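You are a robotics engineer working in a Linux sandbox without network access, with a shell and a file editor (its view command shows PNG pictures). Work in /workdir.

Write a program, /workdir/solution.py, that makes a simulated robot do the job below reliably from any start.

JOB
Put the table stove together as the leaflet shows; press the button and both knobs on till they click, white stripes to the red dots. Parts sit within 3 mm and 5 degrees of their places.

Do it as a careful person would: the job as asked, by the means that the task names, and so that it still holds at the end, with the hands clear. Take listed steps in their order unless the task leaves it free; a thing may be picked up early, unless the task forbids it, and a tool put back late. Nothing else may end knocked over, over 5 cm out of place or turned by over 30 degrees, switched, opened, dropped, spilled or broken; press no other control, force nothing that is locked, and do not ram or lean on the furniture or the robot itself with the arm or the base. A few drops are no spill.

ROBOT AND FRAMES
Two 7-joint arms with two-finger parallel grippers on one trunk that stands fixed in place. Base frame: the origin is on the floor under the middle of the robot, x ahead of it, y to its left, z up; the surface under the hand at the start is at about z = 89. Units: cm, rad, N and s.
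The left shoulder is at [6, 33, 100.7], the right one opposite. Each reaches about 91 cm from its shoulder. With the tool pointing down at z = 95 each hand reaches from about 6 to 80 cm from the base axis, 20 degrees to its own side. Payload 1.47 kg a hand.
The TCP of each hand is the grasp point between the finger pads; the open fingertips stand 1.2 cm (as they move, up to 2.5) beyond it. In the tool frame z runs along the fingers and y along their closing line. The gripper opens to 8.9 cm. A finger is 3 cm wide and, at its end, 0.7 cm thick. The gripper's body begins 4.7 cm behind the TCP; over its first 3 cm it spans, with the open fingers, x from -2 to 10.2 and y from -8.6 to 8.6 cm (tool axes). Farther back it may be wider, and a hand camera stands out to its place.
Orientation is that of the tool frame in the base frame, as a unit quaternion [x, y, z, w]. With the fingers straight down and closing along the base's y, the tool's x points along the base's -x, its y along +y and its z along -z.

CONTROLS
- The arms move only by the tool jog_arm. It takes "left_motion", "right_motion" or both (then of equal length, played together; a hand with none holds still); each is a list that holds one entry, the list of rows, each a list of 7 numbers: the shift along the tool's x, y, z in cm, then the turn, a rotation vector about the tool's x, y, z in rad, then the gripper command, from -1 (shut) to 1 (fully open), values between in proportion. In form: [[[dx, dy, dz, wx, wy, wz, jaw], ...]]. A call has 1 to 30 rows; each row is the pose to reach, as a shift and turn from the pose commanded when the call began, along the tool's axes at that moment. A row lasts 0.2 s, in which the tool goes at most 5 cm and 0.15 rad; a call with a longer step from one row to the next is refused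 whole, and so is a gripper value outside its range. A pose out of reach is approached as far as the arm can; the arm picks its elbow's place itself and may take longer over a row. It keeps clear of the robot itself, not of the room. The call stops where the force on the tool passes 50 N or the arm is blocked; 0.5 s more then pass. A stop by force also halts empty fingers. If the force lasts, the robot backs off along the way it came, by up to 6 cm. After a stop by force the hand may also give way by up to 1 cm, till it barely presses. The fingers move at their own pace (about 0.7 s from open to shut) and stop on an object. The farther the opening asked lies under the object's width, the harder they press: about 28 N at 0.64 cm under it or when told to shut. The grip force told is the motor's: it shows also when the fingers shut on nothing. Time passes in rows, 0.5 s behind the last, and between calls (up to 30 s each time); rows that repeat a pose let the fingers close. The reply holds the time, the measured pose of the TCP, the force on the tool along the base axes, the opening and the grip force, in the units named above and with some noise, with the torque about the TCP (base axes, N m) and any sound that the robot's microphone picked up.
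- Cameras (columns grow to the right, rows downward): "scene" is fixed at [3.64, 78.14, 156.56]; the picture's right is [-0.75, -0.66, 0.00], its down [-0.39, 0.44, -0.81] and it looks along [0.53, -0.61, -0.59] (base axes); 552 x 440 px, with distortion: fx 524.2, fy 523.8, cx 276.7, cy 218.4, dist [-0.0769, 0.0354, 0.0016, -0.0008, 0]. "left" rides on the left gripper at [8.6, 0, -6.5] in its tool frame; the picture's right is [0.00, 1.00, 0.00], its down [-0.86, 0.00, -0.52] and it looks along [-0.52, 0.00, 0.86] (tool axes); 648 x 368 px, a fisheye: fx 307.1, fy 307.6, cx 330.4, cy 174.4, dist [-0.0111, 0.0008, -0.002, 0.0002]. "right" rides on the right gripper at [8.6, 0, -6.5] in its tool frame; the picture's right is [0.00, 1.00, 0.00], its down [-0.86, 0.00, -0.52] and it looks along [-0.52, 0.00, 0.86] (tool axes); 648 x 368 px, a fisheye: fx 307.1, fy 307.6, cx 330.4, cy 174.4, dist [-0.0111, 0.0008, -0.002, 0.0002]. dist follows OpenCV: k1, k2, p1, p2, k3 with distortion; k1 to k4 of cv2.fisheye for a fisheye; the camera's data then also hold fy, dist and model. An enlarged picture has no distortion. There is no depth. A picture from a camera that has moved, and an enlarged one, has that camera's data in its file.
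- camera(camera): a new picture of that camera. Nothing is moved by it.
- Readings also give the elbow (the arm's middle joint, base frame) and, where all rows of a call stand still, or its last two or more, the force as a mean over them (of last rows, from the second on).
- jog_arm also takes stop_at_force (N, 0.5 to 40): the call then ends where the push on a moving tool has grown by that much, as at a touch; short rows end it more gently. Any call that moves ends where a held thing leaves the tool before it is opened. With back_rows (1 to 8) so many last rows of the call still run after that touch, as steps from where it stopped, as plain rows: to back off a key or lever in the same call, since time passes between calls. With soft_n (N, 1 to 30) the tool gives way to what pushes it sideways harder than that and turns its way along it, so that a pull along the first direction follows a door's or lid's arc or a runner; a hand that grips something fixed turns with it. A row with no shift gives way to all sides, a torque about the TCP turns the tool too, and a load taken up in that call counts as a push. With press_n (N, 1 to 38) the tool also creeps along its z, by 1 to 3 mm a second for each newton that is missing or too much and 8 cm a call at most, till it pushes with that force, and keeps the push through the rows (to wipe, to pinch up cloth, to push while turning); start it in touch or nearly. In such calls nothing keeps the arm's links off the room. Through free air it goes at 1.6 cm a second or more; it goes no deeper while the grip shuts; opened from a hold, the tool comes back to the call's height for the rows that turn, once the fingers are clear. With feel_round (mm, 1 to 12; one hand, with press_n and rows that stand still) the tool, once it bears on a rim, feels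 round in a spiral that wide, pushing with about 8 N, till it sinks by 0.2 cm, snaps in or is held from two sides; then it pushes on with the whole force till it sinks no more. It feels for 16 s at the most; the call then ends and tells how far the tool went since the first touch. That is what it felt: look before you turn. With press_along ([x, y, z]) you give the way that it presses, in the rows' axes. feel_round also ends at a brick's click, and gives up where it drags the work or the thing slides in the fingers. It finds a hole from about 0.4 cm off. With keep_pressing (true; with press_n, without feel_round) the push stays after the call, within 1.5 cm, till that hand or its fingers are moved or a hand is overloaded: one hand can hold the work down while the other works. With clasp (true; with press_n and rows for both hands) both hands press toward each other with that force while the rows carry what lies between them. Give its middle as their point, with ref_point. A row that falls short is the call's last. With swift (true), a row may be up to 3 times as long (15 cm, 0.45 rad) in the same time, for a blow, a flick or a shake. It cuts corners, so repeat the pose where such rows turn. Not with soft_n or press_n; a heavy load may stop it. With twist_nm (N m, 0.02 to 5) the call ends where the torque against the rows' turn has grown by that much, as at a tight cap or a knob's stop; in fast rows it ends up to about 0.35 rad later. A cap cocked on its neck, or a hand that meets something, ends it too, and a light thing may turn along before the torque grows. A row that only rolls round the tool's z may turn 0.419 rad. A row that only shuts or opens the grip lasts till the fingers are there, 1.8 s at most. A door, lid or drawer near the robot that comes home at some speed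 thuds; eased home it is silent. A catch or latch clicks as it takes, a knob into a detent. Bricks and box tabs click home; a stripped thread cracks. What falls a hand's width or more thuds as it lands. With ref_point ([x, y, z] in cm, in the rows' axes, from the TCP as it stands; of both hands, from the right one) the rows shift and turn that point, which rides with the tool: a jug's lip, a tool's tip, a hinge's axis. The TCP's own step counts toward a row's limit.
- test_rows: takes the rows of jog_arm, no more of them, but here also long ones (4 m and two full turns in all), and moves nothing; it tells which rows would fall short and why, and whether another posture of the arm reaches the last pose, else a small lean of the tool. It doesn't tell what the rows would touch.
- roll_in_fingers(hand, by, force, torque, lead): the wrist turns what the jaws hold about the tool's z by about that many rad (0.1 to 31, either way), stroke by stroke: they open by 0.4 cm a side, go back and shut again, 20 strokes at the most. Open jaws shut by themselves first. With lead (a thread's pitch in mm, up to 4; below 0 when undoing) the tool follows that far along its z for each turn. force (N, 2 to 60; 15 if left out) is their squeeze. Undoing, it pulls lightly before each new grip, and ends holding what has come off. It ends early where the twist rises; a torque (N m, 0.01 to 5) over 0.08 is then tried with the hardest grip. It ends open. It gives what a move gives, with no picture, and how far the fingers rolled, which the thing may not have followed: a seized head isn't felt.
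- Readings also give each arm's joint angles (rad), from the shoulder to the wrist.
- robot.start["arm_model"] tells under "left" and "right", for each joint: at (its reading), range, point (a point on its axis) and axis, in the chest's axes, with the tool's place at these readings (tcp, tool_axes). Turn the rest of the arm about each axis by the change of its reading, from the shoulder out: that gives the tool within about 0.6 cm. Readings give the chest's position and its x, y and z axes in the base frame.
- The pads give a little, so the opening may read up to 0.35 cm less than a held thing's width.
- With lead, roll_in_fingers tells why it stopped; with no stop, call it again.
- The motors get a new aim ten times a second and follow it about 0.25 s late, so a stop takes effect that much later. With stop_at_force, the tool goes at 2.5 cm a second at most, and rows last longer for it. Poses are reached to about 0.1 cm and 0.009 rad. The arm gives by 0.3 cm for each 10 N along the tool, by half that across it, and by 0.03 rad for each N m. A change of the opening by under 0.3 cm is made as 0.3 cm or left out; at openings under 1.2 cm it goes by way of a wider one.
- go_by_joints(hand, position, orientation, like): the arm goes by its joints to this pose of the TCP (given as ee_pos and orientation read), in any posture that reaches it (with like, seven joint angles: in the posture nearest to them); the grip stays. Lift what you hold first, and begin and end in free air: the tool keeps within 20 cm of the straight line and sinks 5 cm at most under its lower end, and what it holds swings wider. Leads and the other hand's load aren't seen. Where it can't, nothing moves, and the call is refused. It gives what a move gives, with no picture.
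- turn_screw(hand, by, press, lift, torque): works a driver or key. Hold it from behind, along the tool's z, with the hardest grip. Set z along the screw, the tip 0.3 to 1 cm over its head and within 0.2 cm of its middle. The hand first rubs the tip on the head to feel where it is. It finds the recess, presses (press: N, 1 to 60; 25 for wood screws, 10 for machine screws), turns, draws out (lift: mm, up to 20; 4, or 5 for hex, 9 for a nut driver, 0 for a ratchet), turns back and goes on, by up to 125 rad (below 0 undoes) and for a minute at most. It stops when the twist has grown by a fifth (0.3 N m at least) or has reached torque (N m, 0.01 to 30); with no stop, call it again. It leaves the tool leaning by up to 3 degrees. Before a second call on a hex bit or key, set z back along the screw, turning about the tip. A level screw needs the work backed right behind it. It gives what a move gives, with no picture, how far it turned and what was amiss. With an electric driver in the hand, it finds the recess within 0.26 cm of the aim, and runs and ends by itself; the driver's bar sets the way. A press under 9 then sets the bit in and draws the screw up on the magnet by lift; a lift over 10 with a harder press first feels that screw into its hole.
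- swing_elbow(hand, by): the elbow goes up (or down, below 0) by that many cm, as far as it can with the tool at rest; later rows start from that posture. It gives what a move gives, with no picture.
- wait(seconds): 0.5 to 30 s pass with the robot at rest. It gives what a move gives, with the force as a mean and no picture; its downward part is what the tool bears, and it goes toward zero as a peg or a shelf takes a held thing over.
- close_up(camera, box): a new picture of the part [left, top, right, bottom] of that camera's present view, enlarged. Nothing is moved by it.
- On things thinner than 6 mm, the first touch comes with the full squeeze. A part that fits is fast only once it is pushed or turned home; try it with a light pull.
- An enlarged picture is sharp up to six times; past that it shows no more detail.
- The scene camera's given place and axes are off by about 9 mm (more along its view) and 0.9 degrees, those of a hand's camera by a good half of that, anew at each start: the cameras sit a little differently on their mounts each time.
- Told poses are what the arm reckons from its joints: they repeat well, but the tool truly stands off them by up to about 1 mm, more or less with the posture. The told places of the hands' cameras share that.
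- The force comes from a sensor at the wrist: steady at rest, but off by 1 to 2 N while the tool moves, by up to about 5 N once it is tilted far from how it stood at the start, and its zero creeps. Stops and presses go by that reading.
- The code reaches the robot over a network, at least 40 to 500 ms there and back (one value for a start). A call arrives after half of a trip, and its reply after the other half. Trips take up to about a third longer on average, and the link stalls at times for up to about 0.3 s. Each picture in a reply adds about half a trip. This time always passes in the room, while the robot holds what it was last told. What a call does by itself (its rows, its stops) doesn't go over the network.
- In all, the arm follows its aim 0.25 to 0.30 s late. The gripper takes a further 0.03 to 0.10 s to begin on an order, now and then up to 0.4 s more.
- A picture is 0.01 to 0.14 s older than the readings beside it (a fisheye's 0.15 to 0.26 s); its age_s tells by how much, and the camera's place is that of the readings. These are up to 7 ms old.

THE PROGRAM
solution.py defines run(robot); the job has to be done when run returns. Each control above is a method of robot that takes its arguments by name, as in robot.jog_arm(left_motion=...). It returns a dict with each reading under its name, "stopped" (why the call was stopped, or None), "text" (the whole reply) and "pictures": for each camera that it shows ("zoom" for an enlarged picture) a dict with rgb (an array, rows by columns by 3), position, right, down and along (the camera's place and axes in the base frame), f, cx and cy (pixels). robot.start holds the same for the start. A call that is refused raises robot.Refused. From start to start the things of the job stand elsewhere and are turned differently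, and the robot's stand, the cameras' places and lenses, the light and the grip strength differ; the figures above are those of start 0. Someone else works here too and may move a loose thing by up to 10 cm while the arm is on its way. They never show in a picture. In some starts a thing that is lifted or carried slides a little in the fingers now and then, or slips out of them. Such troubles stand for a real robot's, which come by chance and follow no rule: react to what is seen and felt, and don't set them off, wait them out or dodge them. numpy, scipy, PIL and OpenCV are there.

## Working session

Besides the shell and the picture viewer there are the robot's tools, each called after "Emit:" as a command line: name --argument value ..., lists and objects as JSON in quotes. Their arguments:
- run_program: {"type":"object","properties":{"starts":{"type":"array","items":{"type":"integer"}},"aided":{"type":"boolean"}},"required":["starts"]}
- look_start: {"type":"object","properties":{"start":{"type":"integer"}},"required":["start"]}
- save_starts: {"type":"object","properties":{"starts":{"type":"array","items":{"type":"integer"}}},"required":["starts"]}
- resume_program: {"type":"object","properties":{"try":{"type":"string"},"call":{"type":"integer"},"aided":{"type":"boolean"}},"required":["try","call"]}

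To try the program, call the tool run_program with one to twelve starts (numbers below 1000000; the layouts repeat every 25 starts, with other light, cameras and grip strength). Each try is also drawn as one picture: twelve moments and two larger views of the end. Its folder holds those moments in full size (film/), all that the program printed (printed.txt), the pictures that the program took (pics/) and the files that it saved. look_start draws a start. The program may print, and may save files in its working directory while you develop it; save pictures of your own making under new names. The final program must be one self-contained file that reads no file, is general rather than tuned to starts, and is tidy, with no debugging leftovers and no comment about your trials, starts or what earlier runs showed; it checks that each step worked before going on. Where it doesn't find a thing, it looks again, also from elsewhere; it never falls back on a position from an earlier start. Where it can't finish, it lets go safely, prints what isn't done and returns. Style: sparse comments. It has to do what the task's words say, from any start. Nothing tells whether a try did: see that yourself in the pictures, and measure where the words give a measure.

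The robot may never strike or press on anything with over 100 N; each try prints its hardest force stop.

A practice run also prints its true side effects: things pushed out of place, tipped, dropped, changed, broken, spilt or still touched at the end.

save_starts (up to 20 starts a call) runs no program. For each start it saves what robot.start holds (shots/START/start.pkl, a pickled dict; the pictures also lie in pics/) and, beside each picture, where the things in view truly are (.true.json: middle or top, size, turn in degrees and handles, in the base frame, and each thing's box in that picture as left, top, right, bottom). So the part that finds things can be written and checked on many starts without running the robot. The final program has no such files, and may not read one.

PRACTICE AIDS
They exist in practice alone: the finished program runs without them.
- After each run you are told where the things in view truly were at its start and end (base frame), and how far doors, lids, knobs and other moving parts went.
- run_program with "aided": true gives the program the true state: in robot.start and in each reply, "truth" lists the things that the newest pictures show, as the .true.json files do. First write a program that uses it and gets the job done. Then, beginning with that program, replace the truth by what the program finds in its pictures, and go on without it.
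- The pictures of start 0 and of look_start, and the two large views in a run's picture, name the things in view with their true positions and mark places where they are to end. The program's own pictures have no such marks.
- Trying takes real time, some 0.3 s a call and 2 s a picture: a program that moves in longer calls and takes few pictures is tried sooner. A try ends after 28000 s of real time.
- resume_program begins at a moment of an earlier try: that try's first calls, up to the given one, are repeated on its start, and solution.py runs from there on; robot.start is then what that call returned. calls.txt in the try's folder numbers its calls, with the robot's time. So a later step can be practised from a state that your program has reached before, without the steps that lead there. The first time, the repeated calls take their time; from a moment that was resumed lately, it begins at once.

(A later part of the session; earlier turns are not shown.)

```bash
cd /workdir; ls -la . src tmp runs; wc -l src/*
```

```text
.:
total 40
drwxr-xr-x  8 agent agent 4096 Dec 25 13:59 .
drwxr-xr-x 22 root  root  4096 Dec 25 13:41 ..
drwxr-xr-x  2 agent agent 4096 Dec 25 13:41 pics
drwxr-xr-x  6 agent agent 4096 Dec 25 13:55 runs
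drwxr-xr-x 14 agent agent 4096 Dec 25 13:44 shots
-rw-r--r--  1 agent agent  230 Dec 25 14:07 solution.py
drwxr-xr-x  2 agent agent 4096 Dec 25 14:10 src
drwxr-xr-x  3 agent agent 4096 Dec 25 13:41 start0
drwxr-xr-x  2 agent agent 4096 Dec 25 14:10 tmp

runs:
total 24
drwxr-xr-x 6 agent agent 4096 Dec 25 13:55 .
drwxr-xr-x 8 agent agent 4096 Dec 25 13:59 ..
drwxr-xr-x 4 agent agent 4096 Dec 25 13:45 002_start0
drwxr-xr-x 4 agent agent 4096 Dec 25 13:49 003_start0
drwxr-xr-x 4 agent agent 4096 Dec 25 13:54 004_start0
drwxr-xr-x 4 agent agent 4096 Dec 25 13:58 005_start0

src:
total 44
drwxr-xr-x 2 agent agent 4096 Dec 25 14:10 .
drwxr-xr-x 8 agent agent 4096 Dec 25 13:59 ..
-rw-r--r-- 1 agent agent  189 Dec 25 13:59 a_head.py
-rw-r--r-- 1 agent agent  788 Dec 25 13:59 b_geom.py
-rw-r--r-- 1 agent agent 1890 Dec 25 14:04 c_vision.py
-rw-r--r-- 1 agent agent 7327 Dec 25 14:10 d_fit.py
-rw-r--r-- 1 agent agent 4558 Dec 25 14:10 e_models.py
-rw-r--r-- 1 agent agent 4184 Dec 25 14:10 f_search.py

tmp:
total 5640
drwxr-xr-x 2 agent agent    4096 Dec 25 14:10 .
drwxr-xr-x 8 agent agent    4096 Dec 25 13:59 ..
-rw-r--r-- 1 agent agent     894 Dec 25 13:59 ba0.py
-rw-r--r-- 1 agent agent    4289 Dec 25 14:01 ba1.pkl
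-rw-r--r-- 1 agent agent    3542 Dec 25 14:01 ba1.py
-rw-r--r-- 1 agent agent     832 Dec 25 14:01 ba2.py
-rw-r--r-- 1 agent agent     490 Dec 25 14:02 ba3.pkl
-rw-r--r-- 1 agent agent    4173 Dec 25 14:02 ba3.py
-rw-r--r-- 1 agent agent    1486 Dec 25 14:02 ba4.py
-rw-r--r-- 1 agent agent    2903 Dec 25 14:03 ba5.py
-rw-r--r-- 1 agent agent    4588 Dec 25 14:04 ba6.py
-rw-r--r-- 1 agent agent    4958 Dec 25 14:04 ba7.py
-rw-r--r-- 1 agent agent    2861 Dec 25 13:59 core0.py
-rw-r--r-- 1 agent agent    1193 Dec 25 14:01 dev.py
-rw-r--r-- 1 agent agent    3694 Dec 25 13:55 explib.py
-rw-r--r-- 1 agent agent 2044889 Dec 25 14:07 m.png
-rw-r--r-- 1 agent agent 3633345 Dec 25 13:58 m2.png
-rw-r--r-- 1 agent agent     794 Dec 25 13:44 montage.py
-rw-r--r-- 1 agent agent     961 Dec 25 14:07 o1.py
-rw-r--r-- 1 agent agent    1749 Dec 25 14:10 t1.py
    7 src/a_head.py
   36 src/b_geom.py
   43 src/c_vision.py
  159 src/d_fit.py
   95 src/e_models.py
   77 src/f_search.py
  417 total
```

```bash
cd /workdir; cat src/a_head.py src/b_geom.py src/c_vision.py src/d_fit.py
```

```text
"""Puts the table stove together: tubes, crowns, lids, grates, knobs, button. Units: cm, rad, N."""
import math

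import cv2
import numpy as np
from scipy.spatial.transform import Rotation


def rigid(rot=np.eye(3), shift=(0, 0, 0)):
    pose = np.eye(4)
    pose[:3, :3], pose[:3, 3] = rot, shift
    return pose


def rot(vector):
    return Rotation.from_rotvec(vector).as_matrix()


def twist(six):
    return rigid(rot(six[3:]), six[:3])


def upright(x, y, z, yaw=0.0):
    return rigid(rot([0, 0, yaw]), (x, y, z))


def apply(pose, points):
    return np.asarray(points, float) @ pose[:3, :3].T + pose[:3, 3]


def yaw_of(pose):
    return math.atan2(pose[1, 0] - pose[0, 1], pose[0, 0] + pose[1, 1])


def wrap(angle, period=2 * math.pi):
    return (angle + period / 2) % period - period / 2


def ring(radius, z, x=0.0, y=0.0, n=48):
    a = np.arange(n) * 2 * math.pi / n
    return np.column_stack([x + radius * np.cos(a), y + radius * np.sin(a), np.full(n, z)])


# ---------------------------------------------------------------- pictures


class View:
    """A picture, with its camera's told place corrected by the mount's error."""

    def __init__(self, pic, mount=np.zeros(6)):
        self.rgb = np.ascontiguousarray(pic["rgb"])
        self.told = rigid(np.column_stack([pic["right"], pic["down"], pic["along"]]), pic["position"])
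        self.focal = np.array([pic["f"], pic.get("fy", pic["f"])], float)
        self.middle = np.array([pic["cx"], pic["cy"]], float) - 0.5
        self.fisheye = pic.get("model") == "fisheye"
        self.dist = np.array(pic.get("dist", np.zeros(5)), float)
        self.size = np.array(self.rgb.shape[1::-1])
        self.smooth = cv2.GaussianBlur(self.rgb.astype(np.float32), (0, 0), 0.8 if self.fisheye else 1.2)
        self.correct(mount)

    def correct(self, mount):
        self.pose = self.told @ twist(mount)
        self.eye = self.pose[:3, 3]

    def project(self, points, pose=None):
        pose = self.pose if pose is None else pose
        c = (np.atleast_2d(points) - pose[:3, 3]) @ pose[:3, :3]
        k = self.dist
        if self.fisheye:
            r = np.maximum(np.hypot(c[:, 0], c[:, 1]), 1e-9)
            a = np.arctan2(r, c[:, 2])
            s = a * a
            flat = c[:, :2] * (a * (1 + s * (k[0] + s * (k[1] + s * (k[2] + s * k[3])))) / r)[:, None]
        else:
            flat = c[:, :2] / np.maximum(c[:, 2:], 1e-3)
        return flat * self.focal + self.middle

    def shows(self, uv, margin=2.0):
        ok = np.all((uv >= margin) & (uv <= self.size - 1 - margin), axis=1)
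        if self.fisheye:
            ok &= np.hypot(*(uv - self.middle).T) < 1.03 * self.focal[0]
        return ok

    def sample(self, uv):
        uv = uv.astype(np.float32)
        return cv2.remap(self.smooth, uv[..., 0], uv[..., 1], cv2.INTER_LINEAR, borderMode=cv2.BORDER_REPLICATE)


class Shape:
    """Convex solids, whose outline is sought, and flat marks on faces that look up."""

    def __init__(self, solids, marks=(), tone="dark"):
        self.solids, self.marks, self.tone = list(solids), list(marks), tone
        self.points = np.vstack(self.solids + [m for m, _ in self.marks])
        self.middle = (self.points.min(0) + self.points.max(0)) / 2
        self.radius = np.linalg.norm(self.points - self.middle, axis=1).max()

    def placed(self, pose):
        return [apply(pose, s) for s in self.solids]


def along_loop(loop, step):
    closed = np.vstack([loop, loop[:1]])
    run = np.concatenate([[0], np.cumsum(np.linalg.norm(np.diff(closed, axis=0), axis=1))])
    n = max(8, int(run[-1] / step))
    at = (np.arange(n) + 0.5) * run[-1] / n
    i = np.searchsorted(run, at, side="right") - 1
    way = (closed[i + 1] - closed[i]) / (run[i + 1] - run[i])[:, None]
    return closed[i] + way * (at - run[i])[:, None], way


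def cone_of(solid, eye):
    """A convex solid's rim as seen from the eye, and the planes through both (normals outward)."""
    rays = solid - eye
    mean = rays.mean(0) / np.linalg.norm(rays.mean(0))
    a = np.cross(mean, np.eye(3)[np.argmin(np.abs(mean))])
    a /= np.linalg.norm(a)
    flat = rays @ np.column_stack([a, np.cross(mean, a)]) / np.maximum(rays @ mean, 1e-3)[:, None]
    rim = cv2.convexHull((flat * 1000).astype(np.float32), returnPoints=False).ravel()
    planes = np.cross(rays[rim], np.roll(rays[rim], -1, axis=0))
    planes /= np.maximum(np.linalg.norm(planes, axis=1), 1e-12)[:, None]
    return solid[rim], planes * -np.sign(planes @ mean)[:, None]


def behind(points, eye, cones, margin=0.0):
    hidden = np.zeros(len(points), bool)
    for _, planes in cones:
        hidden |= ((points - eye) @ planes.T).max(axis=1) < margin
    return hidden


def outline(view, shape, pose, covers=(), clip=True):
    """The shape's edges that the view should show: points (shape's axes), outward normals, tones."""
    back = np.linalg.inv(pose)
    eye = apply(back, view.eye)
    step = max(4 * np.linalg.norm(eye - shape.middle) / view.focal[0], shape.radius / 150)
    cones = [cone_of(s, eye) for s in shape.solids]
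    others = [cone_of(apply(back, s), eye) for s in covers]
    loops = [(rim, shape.tone, cones[:k] + cones[k + 1:]) for k, (rim, _) in enumerate(cones)]
    loops += [(mark, tone, ()) for mark, tone in shape.marks if eye[2] > mark[0, 2]]
    points, ways, centres, tones = [], [], [], []
    for loop, tone, rest in loops:
        p, way = along_loop(loop, step)
        keep = ~behind(p, eye, rest, 0.02)
        points.append(p[keep])
        ways.append(way[keep])
        centres.append(np.tile(loop.mean(0), (keep.sum(), 1)))
        tones += [tone] * keep.sum()
    points, ways, centres, tones = np.vstack(points), np.vstack(ways), np.vstack(centres), np.array(tones)
    uv = view.project(apply(pose, points))
    t = view.project(apply(pose, points + 0.01 * ways)) - uv
    normals = np.column_stack([t[:, 1], -t[:, 0]]) / np.maximum(np.hypot(*t.T), 1e-9)[:, None]
    normals *= np.sign(np.sum(normals * (uv - view.project(apply(pose, centres))), axis=1))[:, None]
    keep = (view.shows(uv) | (not clip)) & ~behind(points, eye, others, 0.15)
    return points[keep], normals[keep], tones[keep]


def tone_of(rgb, tone):
    """A measure that rises from a thing of that tone to its surroundings."""
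    r, g, b = rgb[..., 0], rgb[..., 1], rgb[..., 2]
    if tone == "brass":
        return 1.5 * b - 0.9 * r - 0.6 * g
    if tone == "red":
        return g + 0.5 * b - 1.5 * r
    return (r + g + b) * (-1 / 3 if tone == "light" else 1 / 3)


def slopes(view, uv, normals, tones, reach):
    """Edge strength across each point, pixel by pixel, as a share of the brightness there."""
    offsets = np.arange(-reach - 2, reach + 3)
    rgb = view.sample(uv[:, None, :] + normals[:, None, :] * offsets[None, :, None])
    slope = np.zeros((len(uv), len(offsets) - 2))
    for tone in set(tones):
        rows = tones == tone
        level = tone_of(rgb[rows], tone)
        d = level[:, 2:] - level[:, :-2]
        slope[rows] = np.abs(d) if tone == "steel" else d
    return slope / (rgb.mean(axis=(1, 2))[:, None] + 15)


def find_edges(view, uv, normals, tones, reach):
    slope = slopes(view, uv, normals, tones, reach)
    inner = slope[:, 1:-1]
    peaks = np.where((inner >= slope[:, :-2]) & (inner > slope[:, 2:]), np.maximum(inner, 0), 0)
    offsets = np.arange(-reach, reach + 1)
    best = np.argmax(np.sqrt(np.minimum(peaks, 0.4)) * np.exp(-0.5 * (offsets / reach) ** 2), axis=1)
    rows = np.arange(len(uv))
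    a, b, c = slope[rows, best], slope[rows, best + 1], slope[rows, best + 2]
    fine = np.clip(0.5 * (a - c) / np.minimum(a - 2 * b + c, -1e-9), -0.5, 0.5)
    return offsets[best] + fine, np.clip((peaks[rows, best] - 0.025) / 0.06, 0, 1)


class Fit:
    def __init__(self, pose, score=0.0, cov=None, count=0):
        self.pose, self.score, self.cov, self.count = pose, score, cov, count


def fit(views, shape, pose, spread, covers=(), reach=0.5, axes=None):
    """Moves the shape onto its edges in the views.

    spread: how far it may be off in each of six ways (along and about the axes, its own if none are
    given); 0 holds that way fixed. The score is the share of its edges that were found in place.
    """
    axes = pose if axes is None else axes
    local = np.linalg.inv(axes) @ pose
    spread = np.array(spread, float)
    free = np.flatnonzero(spread)
    six, result = np.zeros(6), Fit(pose)

    def place(x):
        return axes @ twist(x) @ local

    for share in (1.0, 0.6, 0.35, 0.2, 0.1, 0.0):
        found = []
        for view in views:
            now = place(six)
            points, normals, tones = outline(view, shape, now, covers)
            if len(points):
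                scale = view.focal[0] / np.linalg.norm(view.eye - apply(now, shape.middle))
                px = int(max(3, min(share * reach * scale, 60)))
                uv = view.project(apply(now, points))
                offset, weight = find_edges(view, uv, normals, tones, px)
                found.append((view, points, normals, np.sum(uv * normals, 1) + offset, weight,
                              np.full(len(uv), max(0.7, 0.2 * px))))
        if sum(len(f[1]) for f in found) < 12:
            return Fit(pose)

        def gaps(x):
            at = place(x)
            return np.concatenate([np.sum(f[0].project(apply(at, f[1])) * f[2], 1) - f[3] for f in found])

        weight, width = (np.concatenate([f[k] for f in found]) for k in (4, 5))
        gap = gaps(six)
        jac = np.column_stack([(gaps(six + 1e-4 * np.eye(6)[k]) - gap) / 1e-4 for k in free])
        move, prior = np.zeros(len(free)), 1 / spread[free] ** 2
        for k in range(8):
            r = (gap + jac @ move) / (width * (3.0 if k < 2 and share > 0.3 else 1.0))
            w = weight / (1 + r * r) ** (1 if k < 4 else 2) / (3 * width) ** 2
            info = jac.T @ (jac * w[:, None]) + np.diag(prior)
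            move = -np.linalg.solve(info, jac.T @ (w * gap) + prior * six[free])
        six[free] += move
        score = np.mean(np.minimum(2 * weight, 1) * (np.abs(gap + jac @ move) < 1.5))
        result = Fit(place(six), float(score), np.linalg.inv(info), len(gap))
    return result
```

```bash
cd /workdir; cat src/e_models.py src/f_search.py
```

```text
# ---------------------------------------------------------------- the things

TABLE_Z, TRAY_Z, STOVE_Z = 89.0, 89.4, 95.0


def lathe(*profile, x=0.0, y=0.0, n=48):
    return np.vstack([ring(r, z, x, y, n) for r, z in profile])


def block(xs, ys, zs, bevel=0.0):
    corners = []
    for cut in (np.ones((3, 3)) - np.eye(3)) * bevel if bevel else [np.zeros(3)]:
        ends = [(lo + c, hi - c) for (lo, hi), c in zip((xs, ys, zs), cut)]
        corners += [(x, y, z) for x in ends[0] for y in ends[1] for z in ends[2]]
    return np.array(corners, float)


def circle_edge(radius, z, x=0.0, y=0.0, n=32):
    return ring(radius, z, x, y, n), ring(1, 0, n=n)[:, :2]


def joined(edges):
    return np.vstack([p for p, _ in edges]), np.vstack([n for _, n in edges])


class Kind:
    """A sort of part, with its origin under its middle.

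    sign: a level pattern of edges that it is sought by; width, tip, offset: the grip's width, the
    fingertips' height and their distance from its middle; period: the turn after which it looks
    the same (0 if round); lean: how far the hand may lean on it.
    """

    def __init__(self, name, shape, sign, width, tip, offset=0.0, period=0.0, lean=0.45):
        self.name, self.shape, self.sign = name, shape, sign
        self.width, self.tip, self.offset, self.period, self.lean = width, tip, offset, period, lean
        self.height = shape.points[:, 2].max()
        self.radius = np.hypot(*shape.points[:, :2].T).max()


def crown_kind(name, r):
    marks = [(ring(r - 0.525, 3.0), "steel"), (ring(r - 0.65 + 0.05 * (r < 2.5), 2.9), "steel")]
    if r < 2.5:
        marks[0] = (ring(r - 0.475, 3.0), "steel")
    shape = Shape([lathe((r, 0), (r, 2.95), (r - 0.05, 3.0))], marks, "steel")
    return Kind(name, shape, joined([circle_edge(r, 3.0), circle_edge(r - 0.58, 3.0)]), 2 * r, 1.1)


def lid_kind(name, r, spigot):
    solids = [lathe((r, 0.6), (r, 1.3), (r - 0.3, 1.5)), lathe((spigot - 0.12, 0), (spigot, 0.12), (spigot, 0.6))]
    return Kind(name, Shape(solids), circle_edge(r + 0.1, 1.0), 2 * r, 0.62)


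def grate_kind():
    side = [lathe((0.29, 0), (0.39, 0.1), (0.39, 2.92), (0.31, 3.0), x=6.79, y=6.79, n=16),
            block((6.5, 7.08), (-6.79, 6.79), (1.95, 2.93), 0.06),
            block((2.62, 7.06), (-0.29, 0.29), (4.25, 5.2), 0.06),
            block((6.1, 7.06), (-0.29, 0.29), (2.85, 4.35), 0.06)]
    bar = [(np.array([(6.8 + 0.45 * s, y, 2.45) for y in (-5.5, -4.2, -2.9, -1.6, 1.6, 2.9, 4.2, 5.5)]),
            np.tile([s, 0.0], (8, 1))) for s in (1, -1)]
    turns = [upright(0, 0, 0, k * math.pi / 2) for k in range(4)]
    sign = joined([(apply(t, p), n @ t[:2, :2].T) for t in turns for p, n in bar])
    shape = Shape([apply(t, s) for t in turns for s in side])
    return Kind("grate", shape, sign, 0.58, 4.15, offset=4.2, period=math.pi / 2, lean=0.65)


def knob_kind():
    solids = [lathe((1.7, 0), (1.7, 1.0), (1.6, 1.1)), block((-1.58, 1.58), (-0.58, 0.58), (0.9, 2.4), 0.12)]
    stripe = np.array([(0.2, -0.14, 2.41), (1.4, -0.14, 2.41), (1.4, 0.14, 2.41), (0.2, 0.14, 2.41)])
    return Kind("knob", Shape(solids, [(stripe, "light")]), circle_edge(1.85, 0.9), 1.18, 1.2,
                period=2 * math.pi, lean=0.3)


TUBE = Kind("tube", Shape([lathe((1.2, 1.2), (1.2, 2.16), (1.16, 2.2)), lathe((0.745, 0), (0.825, 0.08), (0.825, 1.2))],
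                          tone="brass"), circle_edge(1.3, 1.5), 2.4, 1.25)
BUTTON = Kind("button", Shape([lathe((0.9, 0), (0.9, 1.3), (0.7, 1.5))], tone="red"),
              circle_edge(1.0, 0.7), 1.8, 0.4, lean=0.25)
CROWNS = crown_kind("large crown", 2.8), crown_kind("small crown", 2.25)
LIDS = lid_kind("large lid", 2.9, 2.1), lid_kind("small lid", 2.35, 1.6)
GRATE, KNOB = grate_kind(), knob_kind()

# The stove's axes: origin on its top between the burners, x to its back, y to its left.
BURNER_YS, SHAFT_YS, BUTTON_Y, CONTROLS_X = (9.8, -9.8), (5.4, -5.4), 14.0, -12.4
SOCKETS = [(a * 6.8, y + b * 6.8) for y in BURNER_YS for a in (1, -1) for b in (1, -1)]
STOVE_BODY = block((-16.0, 9.0), (-19.5, 19.5), (-6.0, 0.0))
STOVE = Kind(
    "stove",
    Shape([lathe((0.9, 0), (0.9, 0.55), (0.85, 0.6), x=x, y=y, n=24) for x, y in SOCKETS]
          + [lathe((0.3, 0), (0.3, 0.7), (0.2, 0.8), x=CONTROLS_X, y=BUTTON_Y, n=16)],
          [(ring(5.985, 0.02, 0, y, 96), "dark") for y in BURNER_YS]
          + [(ring(0.44, 0.02, -10.0, y, 24), "red") for y in SHAFT_YS]),
    joined([circle_edge(6.0, 0, 0, y) for y in BURNER_YS] + [circle_edge(1.0, 0, x, y, 4) for x, y in SOCKETS]),
    0, 0, period=2 * math.pi)


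# ---------------------------------------------------------------- searching


def sign_peaks(view, kind, level, middle, half, covers=(), count=4):
    """The likeliest places (score, pose) of a kind of thing that stands on that level near the middle."""
    points, normals = kind.sign
    blur = np.clip(0.03 * kind.radius + 0.12, 0.15, 0.45)
    cell = 0.75 * blur
    rim = int(np.hypot(*points[:, :2].T).max() / cell) + 2
    xs, ys = (middle[k] + cell * np.arange(-int(half[k] / cell) - rim, int(half[k] / cell) + rim + 1) for k in (0, 1))
    grid = np.stack(np.broadcast_arrays(xs[:, None], ys[None, :], level + points[0, 2]), -1).reshape(-1, 3)
    uv = view.project(grid)
    seen = view.shows(uv) & ((grid - view.eye) @ view.pose[:3, 2] > 1)
    seen &= ~behind(grid, view.eye, [cone_of(s, view.eye) for s in covers])
    rgb = cv2.GaussianBlur(view.sample(uv.reshape(len(xs), len(ys), 2)), (0, 0), blur / cell)
    tone = tone_of(rgb, kind.shape.tone)
    gx, gy = (g / (cv2.blur(rgb.mean(2), (7, 7)) + 15) for g in np.gradient(tone))
    weight = seen.reshape(tone.shape) / np.sqrt(gx * gx + gy * gy + (0.02 if kind.shape.tone == "steel" else 0.06) ** 2)
    gx, gy = (gx * weight).astype(np.float32), (gy * weight).astype(np.float32)
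    nx, ny = len(xs) - 2 * rim, len(ys) - 2 * rim
    best, best_yaw = np.full((nx, ny), -1.0), np.zeros((nx, ny))
    period = {KNOB: 0, STOVE: math.pi}.get(kind, kind.period)
    for yaw in np.arange(0, period, 2 * blur / kind.radius) if period else [0.0]:
        turn = rot([0, 0, yaw])[:2, :2]
        total = np.zeros((nx, ny), np.float32)
        for (i, j), (a, b) in zip(np.rint(points[:, :2] @ turn.T / cell).astype(int) + rim, normals @ turn.T):
            along = float(a) * gx[i:i + nx, j:j + ny] + float(b) * gy[i:i + nx, j:j + ny]
            total += along * along if kind.shape.tone == "steel" else along
        best_yaw[total > best] = yaw
        best = np.maximum(best, total)
    peaks = []
    for _ in range(count):
        i, j = np.unravel_index(np.argmax(best), best.shape)
        if best[i, j] < 0.25 * len(points):
            break
        peaks.append((best[i, j] / len(points), upright(xs[i + rim], ys[j + rim], level, best_yaw[i, j])))
        cv2.circle(best, (int(j), int(i)), int(max(1.5, 0.3 * kind.radius) / cell), -1.0, -1)
    return peaks


def stripe_yaw(view, pose):
    yaws = np.arange(72) * math.pi / 36
    spots = [[apply(pose, (r * math.cos(a), r * math.sin(a), 2.4)) for r in (0.5, 0.8, 1.1)] for a in yaws]
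    light = view.sample(view.project(np.reshape(spots, (-1, 3))).reshape(72, 3, 2)).mean(axis=(1, 2))
    return yaws[np.argmax(light - 0.5 * (np.roll(light, 7) + np.roll(light, -7)))]


def solid_share(view, kind, pose):
    """How much of a black thing's top is black; other kinds pass."""
    if kind not in LIDS and kind is not KNOB:
        return 1.0
    top = np.vstack([ring(s * kind.radius, 1.2, n=16) for s in (0.3, 0.6, 0.8)])
    around = ring(kind.radius + 1.3, 0.5, n=24)
    inside, outside = (view.sample(view.project(apply(pose, p))[None]).mean(2)[0] for p in (top, around))
    return float(np.mean(inside < 0.75 * np.percentile(outside, 70)))


def search(view, kind, level, middle, half, covers=(), count=4):
    """Fits of a kind of thing near the middle, best first."""
    fits = []
    for _, pose in sign_peaks(view, kind, level, middle, half, covers, count):
        turns = [stripe_yaw(view, pose)] if kind is KNOB else [0, math.pi] if kind is STOVE else [0]
        for turn in turns:
            spread = [0.6, 0.6, 0.2, 0, 0, 0.1 * bool(kind.period)]
            if kind in (GRATE, STOVE):
                spread[2:5] = 0.4, 0.02, 0.02
            found = fit([view], kind.shape, pose @ upright(0, 0, 0, turn), spread, covers, reach=0.6)
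            shown = len(outline(view, kind.shape, found.pose, covers)[0]) / max(1, whole_outline(view, kind, found.pose))
            found.score *= min(1.0, shown / 0.6) * min(1.0, solid_share(view, kind, found.pose) / 0.8)
            fits.append(found)
    return sorted(fits, key=lambda f: -f.score)


def whole_outline(view, kind, pose):
    return len(outline(view, kind.shape, pose, clip=False)[0])
```

```bash
cd /workdir; cat tmp/dev.py tmp/explib.py tmp/t1.py tmp/montage.py; cat solution.py
```

```text
import sys,pickle,glob,os
sys.path.insert(0,'/workdir/tmp')
import numpy as np, cv2
np.set_printoptions(precision=3,suppress=True,linewidth=170)
def load(*letters):
    ns={}
    files=[f for f in sorted(glob.glob('/workdir/src/*.py')) if not letters or os.path.basename(f)[0] in letters]
    for f in files: exec(compile(open(f).read(),f,'exec'),ns)
    return ns
def draw(ns,view,items,scale=1,gamma=0.7,crop=None):
    im=((view.rgb[:,:,::-1]/255.0)**gamma*255).astype(np.uint8)
    im=cv2.resize(im,None,fx=scale,fy=scale,interpolation=cv2.INTER_CUBIC)
    alluv=[]
    for it in items:
        shape,pose=it[:2]; covers=it[2] if len(it)>2 else ()
        p,n,t=ns['outline'](view,shape,pose,covers)
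        if not len(p): continue
        uv=(view.project(ns['apply'](pose,p))+0.5)*scale-0.5; alluv.append(uv)
        for u in uv: cv2.circle(im,(int(u[0]*16),int(u[1]*16)),12,(0,255,0),-1,cv2.LINE_AA,4)
    if crop and alluv:
        uv=np.vstack(alluv); c=(uv.min(0)+uv.max(0))/2; h=(uv.max(0)-uv.min(0)).max()*0.65
        M=np.array([[crop/2/h,0,crop/2-c[0]*crop/2/h],[0,crop/2/h,crop/2-c[1]*crop/2/h]])
        im=cv2.warpAffine(im,M,(crop,crop),flags=cv2.INTER_CUBIC)
    return im
import numpy as np, cv2, pickle, math
from scipy.spatial.transform import Rotation as Rot
DOWN = np.diag([-1.0, 1.0, -1.0])
def frame(yaw, pitch=0.0):
    return Rot.from_euler('z', yaw).as_matrix() @ DOWN @ Rot.from_euler('y', pitch).as_matrix()
class B:
    def __init__(s, robot):
        s.robot = robot; s.r = robot.start; s.jaw = {'left':1.0,'right':1.0}; s.log=[]
        s.cmd={h:s.pose(h) for h in s.jaw}; s.ang={h:np.zeros(2) for h in s.jaw}
    def pose(s, h):
        return np.array(s.r[h+'_ee_pos'],float), Rot.from_quat(s.r[h+'_orientation']).as_matrix()
    def move(s, h, p, yaw=None, pitch=None, jaw=None, step=4.0, hold=0, **kw):
        p0,R0 = s.cmd[h]; a0=s.ang[h]; p=np.array(p,float)
        a=np.array([a0[0] if yaw is None else yaw, a0[1] if pitch is None else pitch])
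        if jaw is not None: s.jaw[h]=jaw
        n = max(1,int(math.ceil(max(np.linalg.norm(p-p0)/step, np.linalg.norm(a-a0)/0.13))))
        if n>22:
            s.move(h,(p0+p)/2,*((a0+a)/2),step=step)
            return s.move(h,p,*a,step=step,hold=hold,**kw)
        rows=[[*(R0.T@(p-p0)*k/n),*Rot.from_matrix(R0.T@frame(*(a0+(a-a0)*k/n))).as_rotvec(),s.jaw[h]] for k in range(1,n+1)]
        rows+= [rows[-1]]*hold
        rows=[[float(x) for x in r] for r in rows]
        s.r = s.robot.jog_arm(**{h+'_motion':[rows]},**kw)
        p1,R1=s.pose(h); R=frame(*a)
        s.cmd[h]=(p,R); s.ang[h]=a
        if s.r['stopped'] or np.linalg.norm(p1-p)>0.5:
            x=R1[:,1]; yy=math.atan2(-x[0],x[1]); yy+=2*math.pi*round((a[0]-yy)/2/math.pi); s.ang[h]=np.array([yy,Rot.from_matrix(frame(yy).T@R1).as_rotvec()[1]])
            s.cmd[h]=(p1,R1); print('   TEXT',s.r['stopped'],[l for l in s.r['text'].split('\n') if not l.startswith(('left_','right_','chest','t:'))])
        print(h[0],s.r['t'],p1,np.round(a,2),'e',np.round(p1-p,2),np.round(Rot.from_matrix(R1@R.T).as_rotvec(),3),'F',s.r[h+'_contact_force'],'w',s.r[h+'_gripper_width'],s.r[h+'_grasp_force'],'el',s.r[h+'_elbow'],np.round(s.r[h+'_joint angles'],2))
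        return s.r
    def shot(s,h,name):
        r=s.robot.camera(camera=h); p=dict(r['pictures'][h]); s.keep(h,name,p,r); return p
    def zoom(s,h,box,name):
        r=s.robot.close_up(camera=h,box=[int(b) for b in box]); p=dict(r['pictures']['zoom']); s.keep(h,name,p,r); return p
    def keep(s,h,name,p,r):
        p['name']=name; p['hand']=h
        if h!='scene': p['pose']=s.pose(h); p['width']=s.r[h+'_gripper_width']
        p['poses']={k:s.pose(k) for k in s.jaw}
        p['truth']=r.get('truth')
        s.log.append(p)
    def save(s):
        pickle.dump(s.log,open('log.pkl','wb'))
    def zoom_at(s,h,X,half,name):
        p,R=s.pose(h)
        q=R.T@(np.array(X,float)-p)-np.array([8.63,0,-6.33])
        c=np.array([q[1],-0.855*q[0]-0.518*q[2],-0.518*q[0]+0.855*q[2]])
        r=math.hypot(c[0],c[1]); th=math.atan2(r,c[2])
        u=330+307*th*c[0]/max(r,1e-6); v=174+307*th*c[1]/max(r,1e-6)
        k=max(54,307*half/np.linalg.norm(c))
        return s.zoom(h,[max(0,u-k),max(0,v-k),min(648,u+k),min(368,v+k)],name)
    def scene_zoom(s,X,half,name):
        c=s.robot.start['pictures']['scene']; d=np.array(X)-c['position']; z=d@c['along']
        u=c['cx']+c['f']*(d@c['right'])/z; v=c['cy']+c['f']*(d@c['down'])/z; k=c['f']*half/z
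        return s.zoom('scene',[max(0,u-k),max(0,v-k),min(552,u+k),min(440,v+k)],name)
    def view(s,h,X,yaw,dist,name,pitch=0,ang=0.35,half=None,full=True):
        R=frame(yaw,pitch)
        dirn=R@np.array([-math.sin(ang),0,math.cos(ang)])
        cam=np.array(X)-dist*dirn
        s.move(h,cam-R@np.array([8.63,0,-6.33]),yaw,pitch,hold=2)
        if full: s.shot(h,name)
        if half: s.zoom_at(h,X,half,name+'z')
from dev import *
import json,time
ns=load('a','b','c','d','e','f'); globals().update(ns)
def fingers(T):
    return [apply(T,np.array([[x,k*y,z] for x in(-1.8,1.8) for y,z in ((3.9,1.6),(5.7,1.6),(3.9,-4),(7.4,-4))])) for k in(1,-1)]
K={'brass mixing tube':TUBE,'igniter button':BUTTON,'large burner crown':CROWNS[0],'small burner crown':CROWNS[1],'large burner lid':LIDS[0],'small burner lid':LIDS[1],'stove grate':GRATE,'stove knob':KNOB}
for s in range(12):
    d=pickle.load(open(f'../shots/{s}/start.pkl','rb'))
    T={}
    for c in ['scene','left','right']:
        for t in json.load(open(f'../shots/{s}/pics/000_{c}.true.json'))['things']: T[(t['name'],tuple(t['centre']))]=t
    st=[t for t in T.values() if t['name']=='table stove'][0]
    for h in ('left','right'):
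        v=View(d['pictures'][h]); cov=fingers(rigid(Rotation.from_quat(d[h+'_orientation']).as_matrix(),d[h+'_ee_pos']))
        t0=time.time(); F=search(v,STOVE,95,(62,0),(25,30),cov,2)
        S=F[0].pose; line=f"{s}{h[0]} stove {[round(f.score,2) for f in F][:3]} e{(S[:2,3]-st['centre'][:2]-[2.3,0]).round(1)} {np.degrees(yaw_of(S))-90-st['yaw']:.1f} |"
        sg=1 if h=='left' else -1
        for t in sorted(T.values(),key=lambda t:t['name']):
            if t['name'] in K and (t['centre'][1]-S[1,3])*sg>0:
                F=search(v,K[t['name']],89.3,apply(S,(0,sg*30,0)),(28,22),cov+[apply(S,STOVE_BODY)])
                good=[f.score for f in F if np.linalg.norm(f.pose[:2,3]-t['centre'][:2])<2.0]; bad=[f.score for f in F if np.linalg.norm(f.pose[:2,3]-t['centre'][:2])>=2.0]
                g,b=max(good+[0]),max(bad+[0])
                line+=f" {t['name'].split()[-1]} {g:.2f}/{b:.2f}{'!!' if g<=b else ''}"
        print(line,f'{time.time()-t0:.1f}s')
import sys, cv2, numpy as np
def montage(files, cols, out, scale=1.0, labels=True):
    ims=[cv2.imread(f) if isinstance(f,str) else f for f in files]
    ims=[cv2.resize(i,None,fx=scale,fy=scale,interpolation=cv2.INTER_AREA if scale<1 else cv2.INTER_CUBIC) for i in ims]
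    h=max(i.shape[0] for i in ims); w=max(i.shape[1] for i in ims)
    rows=(len(ims)+cols-1)//cols
    M=np.zeros((rows*h,cols*w,3),np.uint8)
    for k,i in enumerate(ims):
        r,c=divmod(k,cols)
        M[r*h:r*h+i.shape[0],c*w:c*w+i.shape[1]]=i
        if labels and isinstance(files[k],str):
            cv2.putText(M,files[k][-28:],(c*w+3,r*h+12),cv2.FONT_HERSHEY_SIMPLEX,0.4,(0,255,255),1)
    cv2.imwrite(out,M)
if __name__=='__main__':
    montage(sys.argv[4:],int(sys.argv[2]),sys.argv[1],float(sys.argv[3]))
def run(robot):
    r=robot.close_up(camera='scene',box=[0,0,552,440])
    for t in r['truth']:
        if 'leaflet' in t['name'] or 'tray' in t['name'] or t['name']=='table stove': print(t['name'],t['centre'],t['yaw'],t['size'])
```

View /workdir/start0/pics/000_scene.png

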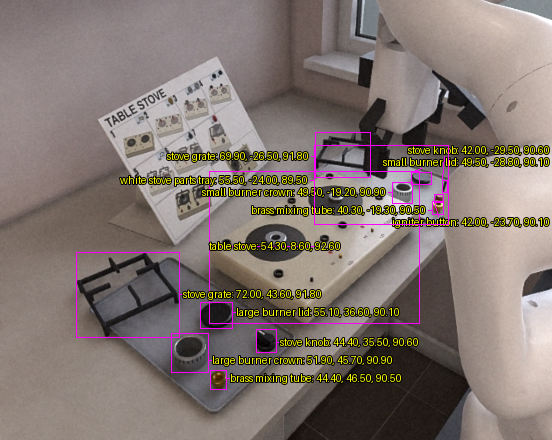

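```bash
cd /workdir; ls runs/005_start0 runs/005_start0/pics | head -80; cat shots/0/pics/000_scene.true.json | head -c 6000; python3 tmp/montage.py tmp/m.png 3 1.0 shots/{0,1,2,3}/pics/000_{scene,left,right}.png
```

```text
runs/005_start0:
calls.txt
film
film.png
log.pkl
pics
printed.txt
solution.py

runs/005_start0/pics:
000_left.json
000_left.png
000_right.json
000_right.png
000_scene.json
000_scene.png
004_left.json
004_left.png
006_left.json
006_left.png
009_left.json
009_left.png
011_left.json
011_left.png
014_left.json
014_left.png
015_zoom.json
015_zoom.png
017_left.json
017_left.png
018_zoom.json
018_zoom.png
021_left.json
021_left.png
022_zoom.json
022_zoom.png
024_zoom.json
024_zoom.png
026_zoom.json
026_zoom.png
029_zoom.json
029_zoom.png
032_zoom.json
032_zoom.png
035_zoom.json
035_zoom.png
037_zoom.json
037_zoom.png
040_zoom.json
040_zoom.png
042_zoom.json
042_zoom.png
045_zoom.json
045_zoom.png
047_zoom.json
047_zoom.png
050_zoom.json
050_zoom.png
052_zoom.json
052_zoom.png
055_zoom.json
055_zoom.png
057_zoom.json
057_zoom.png
060_zoom.json
060_zoom.png
062_left.json
062_left.png
063_zoom.json
063_zoom.png
066_left.json
066_left.png
067_zoom.json
067_zoom.png
069_left.json
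069_left.png
070_zoom.json
070_zoom.png
076_zoom.json
076_zoom.png
{"time_s": 0.0, "things": [{"name": "table stove", "centre": [54.3, 8.6, 92.6], "size": [39.0, 26.8, 7.2], "yaw": -91.0, "tilt": 0, "foot_top_z": [89.0, 96.2], "box": [209, 171, 419, 323]}, {"name": "brass mixing tube", "centre": [44.4, 46.5, 90.5], "size": [2.2, 2.2, 2.2], "yaw": -90.0, "tilt": 0, "foot_top_z": [89.4, 91.6], "box": [210, 370, 226, 389]}, {"name": "large burner crown", "centre": [51.9, 45.7, 90.9], "size": [5.4, 5.4, 3.0], "yaw": -90.0, "tilt": 0, "foot_top_z": [89.4, 92.4], "box": [171, 333, 208, 372]}, {"name": "large burner lid", "centre": [55.1, 36.6, 90.1], "size": [5.8, 5.8, 1.5], "yaw": 111.0, "tilt": 0, "foot_top_z": [89.4, 90.9], "box": [200, 302, 232, 328]}, {"name": "stove grate", "centre": [72.0, 43.6, 91.8], "size": [14.4, 14.4, 5.2], "yaw": 166.0, "tilt": 1, "foot_top_z": [89.0, 94.6], "box": [76, 252, 179, 337]}, {"name": "brass mixing tube", "centre": [40.3, -19.3, 90.5], "size": [2.2, 2.2, 2.2], "yaw": -174.0, "tilt": 0, "foot_top_z": [89.4, 91.6], "box": [432, 201, 443, 214]}, {"name": "small burner crown", "centre": [49.5, -19.2, 90.9], "size": [4.3, 4.3, 3.0], "yaw": -90.0, "tilt": 0, "foot_top_z": [89.4, 92.4], "box": [392, 182, 412, 203]}, {"name": "small burner lid", "centre": [49.5, -28.8, 90.1], "size": [4.7, 4.7, 1.5], "yaw": -90.0, "tilt": 0, "foot_top_z": [89.4, 90.9], "box": [411, 172, 431, 184]}, {"name": "stove grate", "centre": [69.9, -26.5, 91.8], "size": [14.4, 14.4, 5.2], "yaw": -159.0, "tilt": 1, "foot_top_z": [89.0, 94.6], "box": [315, 132, 370, 177]}, {"name": "stove knob", "centre": [44.4, 35.5, 90.6], "size": [3.4, 3.4, 2.4], "yaw": -90.0, "tilt": 0, "foot_top_z": [89.4, 91.8], "box": [256, 329, 276, 352]}, {"name": "stove knob", "centre": [42.0, -29.5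, 90.6], "size": [3.4, 3.4, 2.4], "yaw": -90.0, "tilt": 0, "foot_top_z": [89.4, 91.8], "box": [442, 180, 447, 192]}, {"name": "igniter button", "centre": [42.0, -23.7, 90.1], "size": [1.8, 1.8, 1.5], "yaw": -90.0, "tilt": 0, "foot_top_z": [89.4, 90.9], "box": [434, 194, 443, 202]}, {"name": "white stove parts tray", "centre": [55.5, -24.0, 89.5], "size": [20.0, 34.0, 1.1], "yaw": -90.0, "tilt": 0, "foot_top_z": [89.0, 90.1], "box": [314, 145, 448, 224]}]}
```

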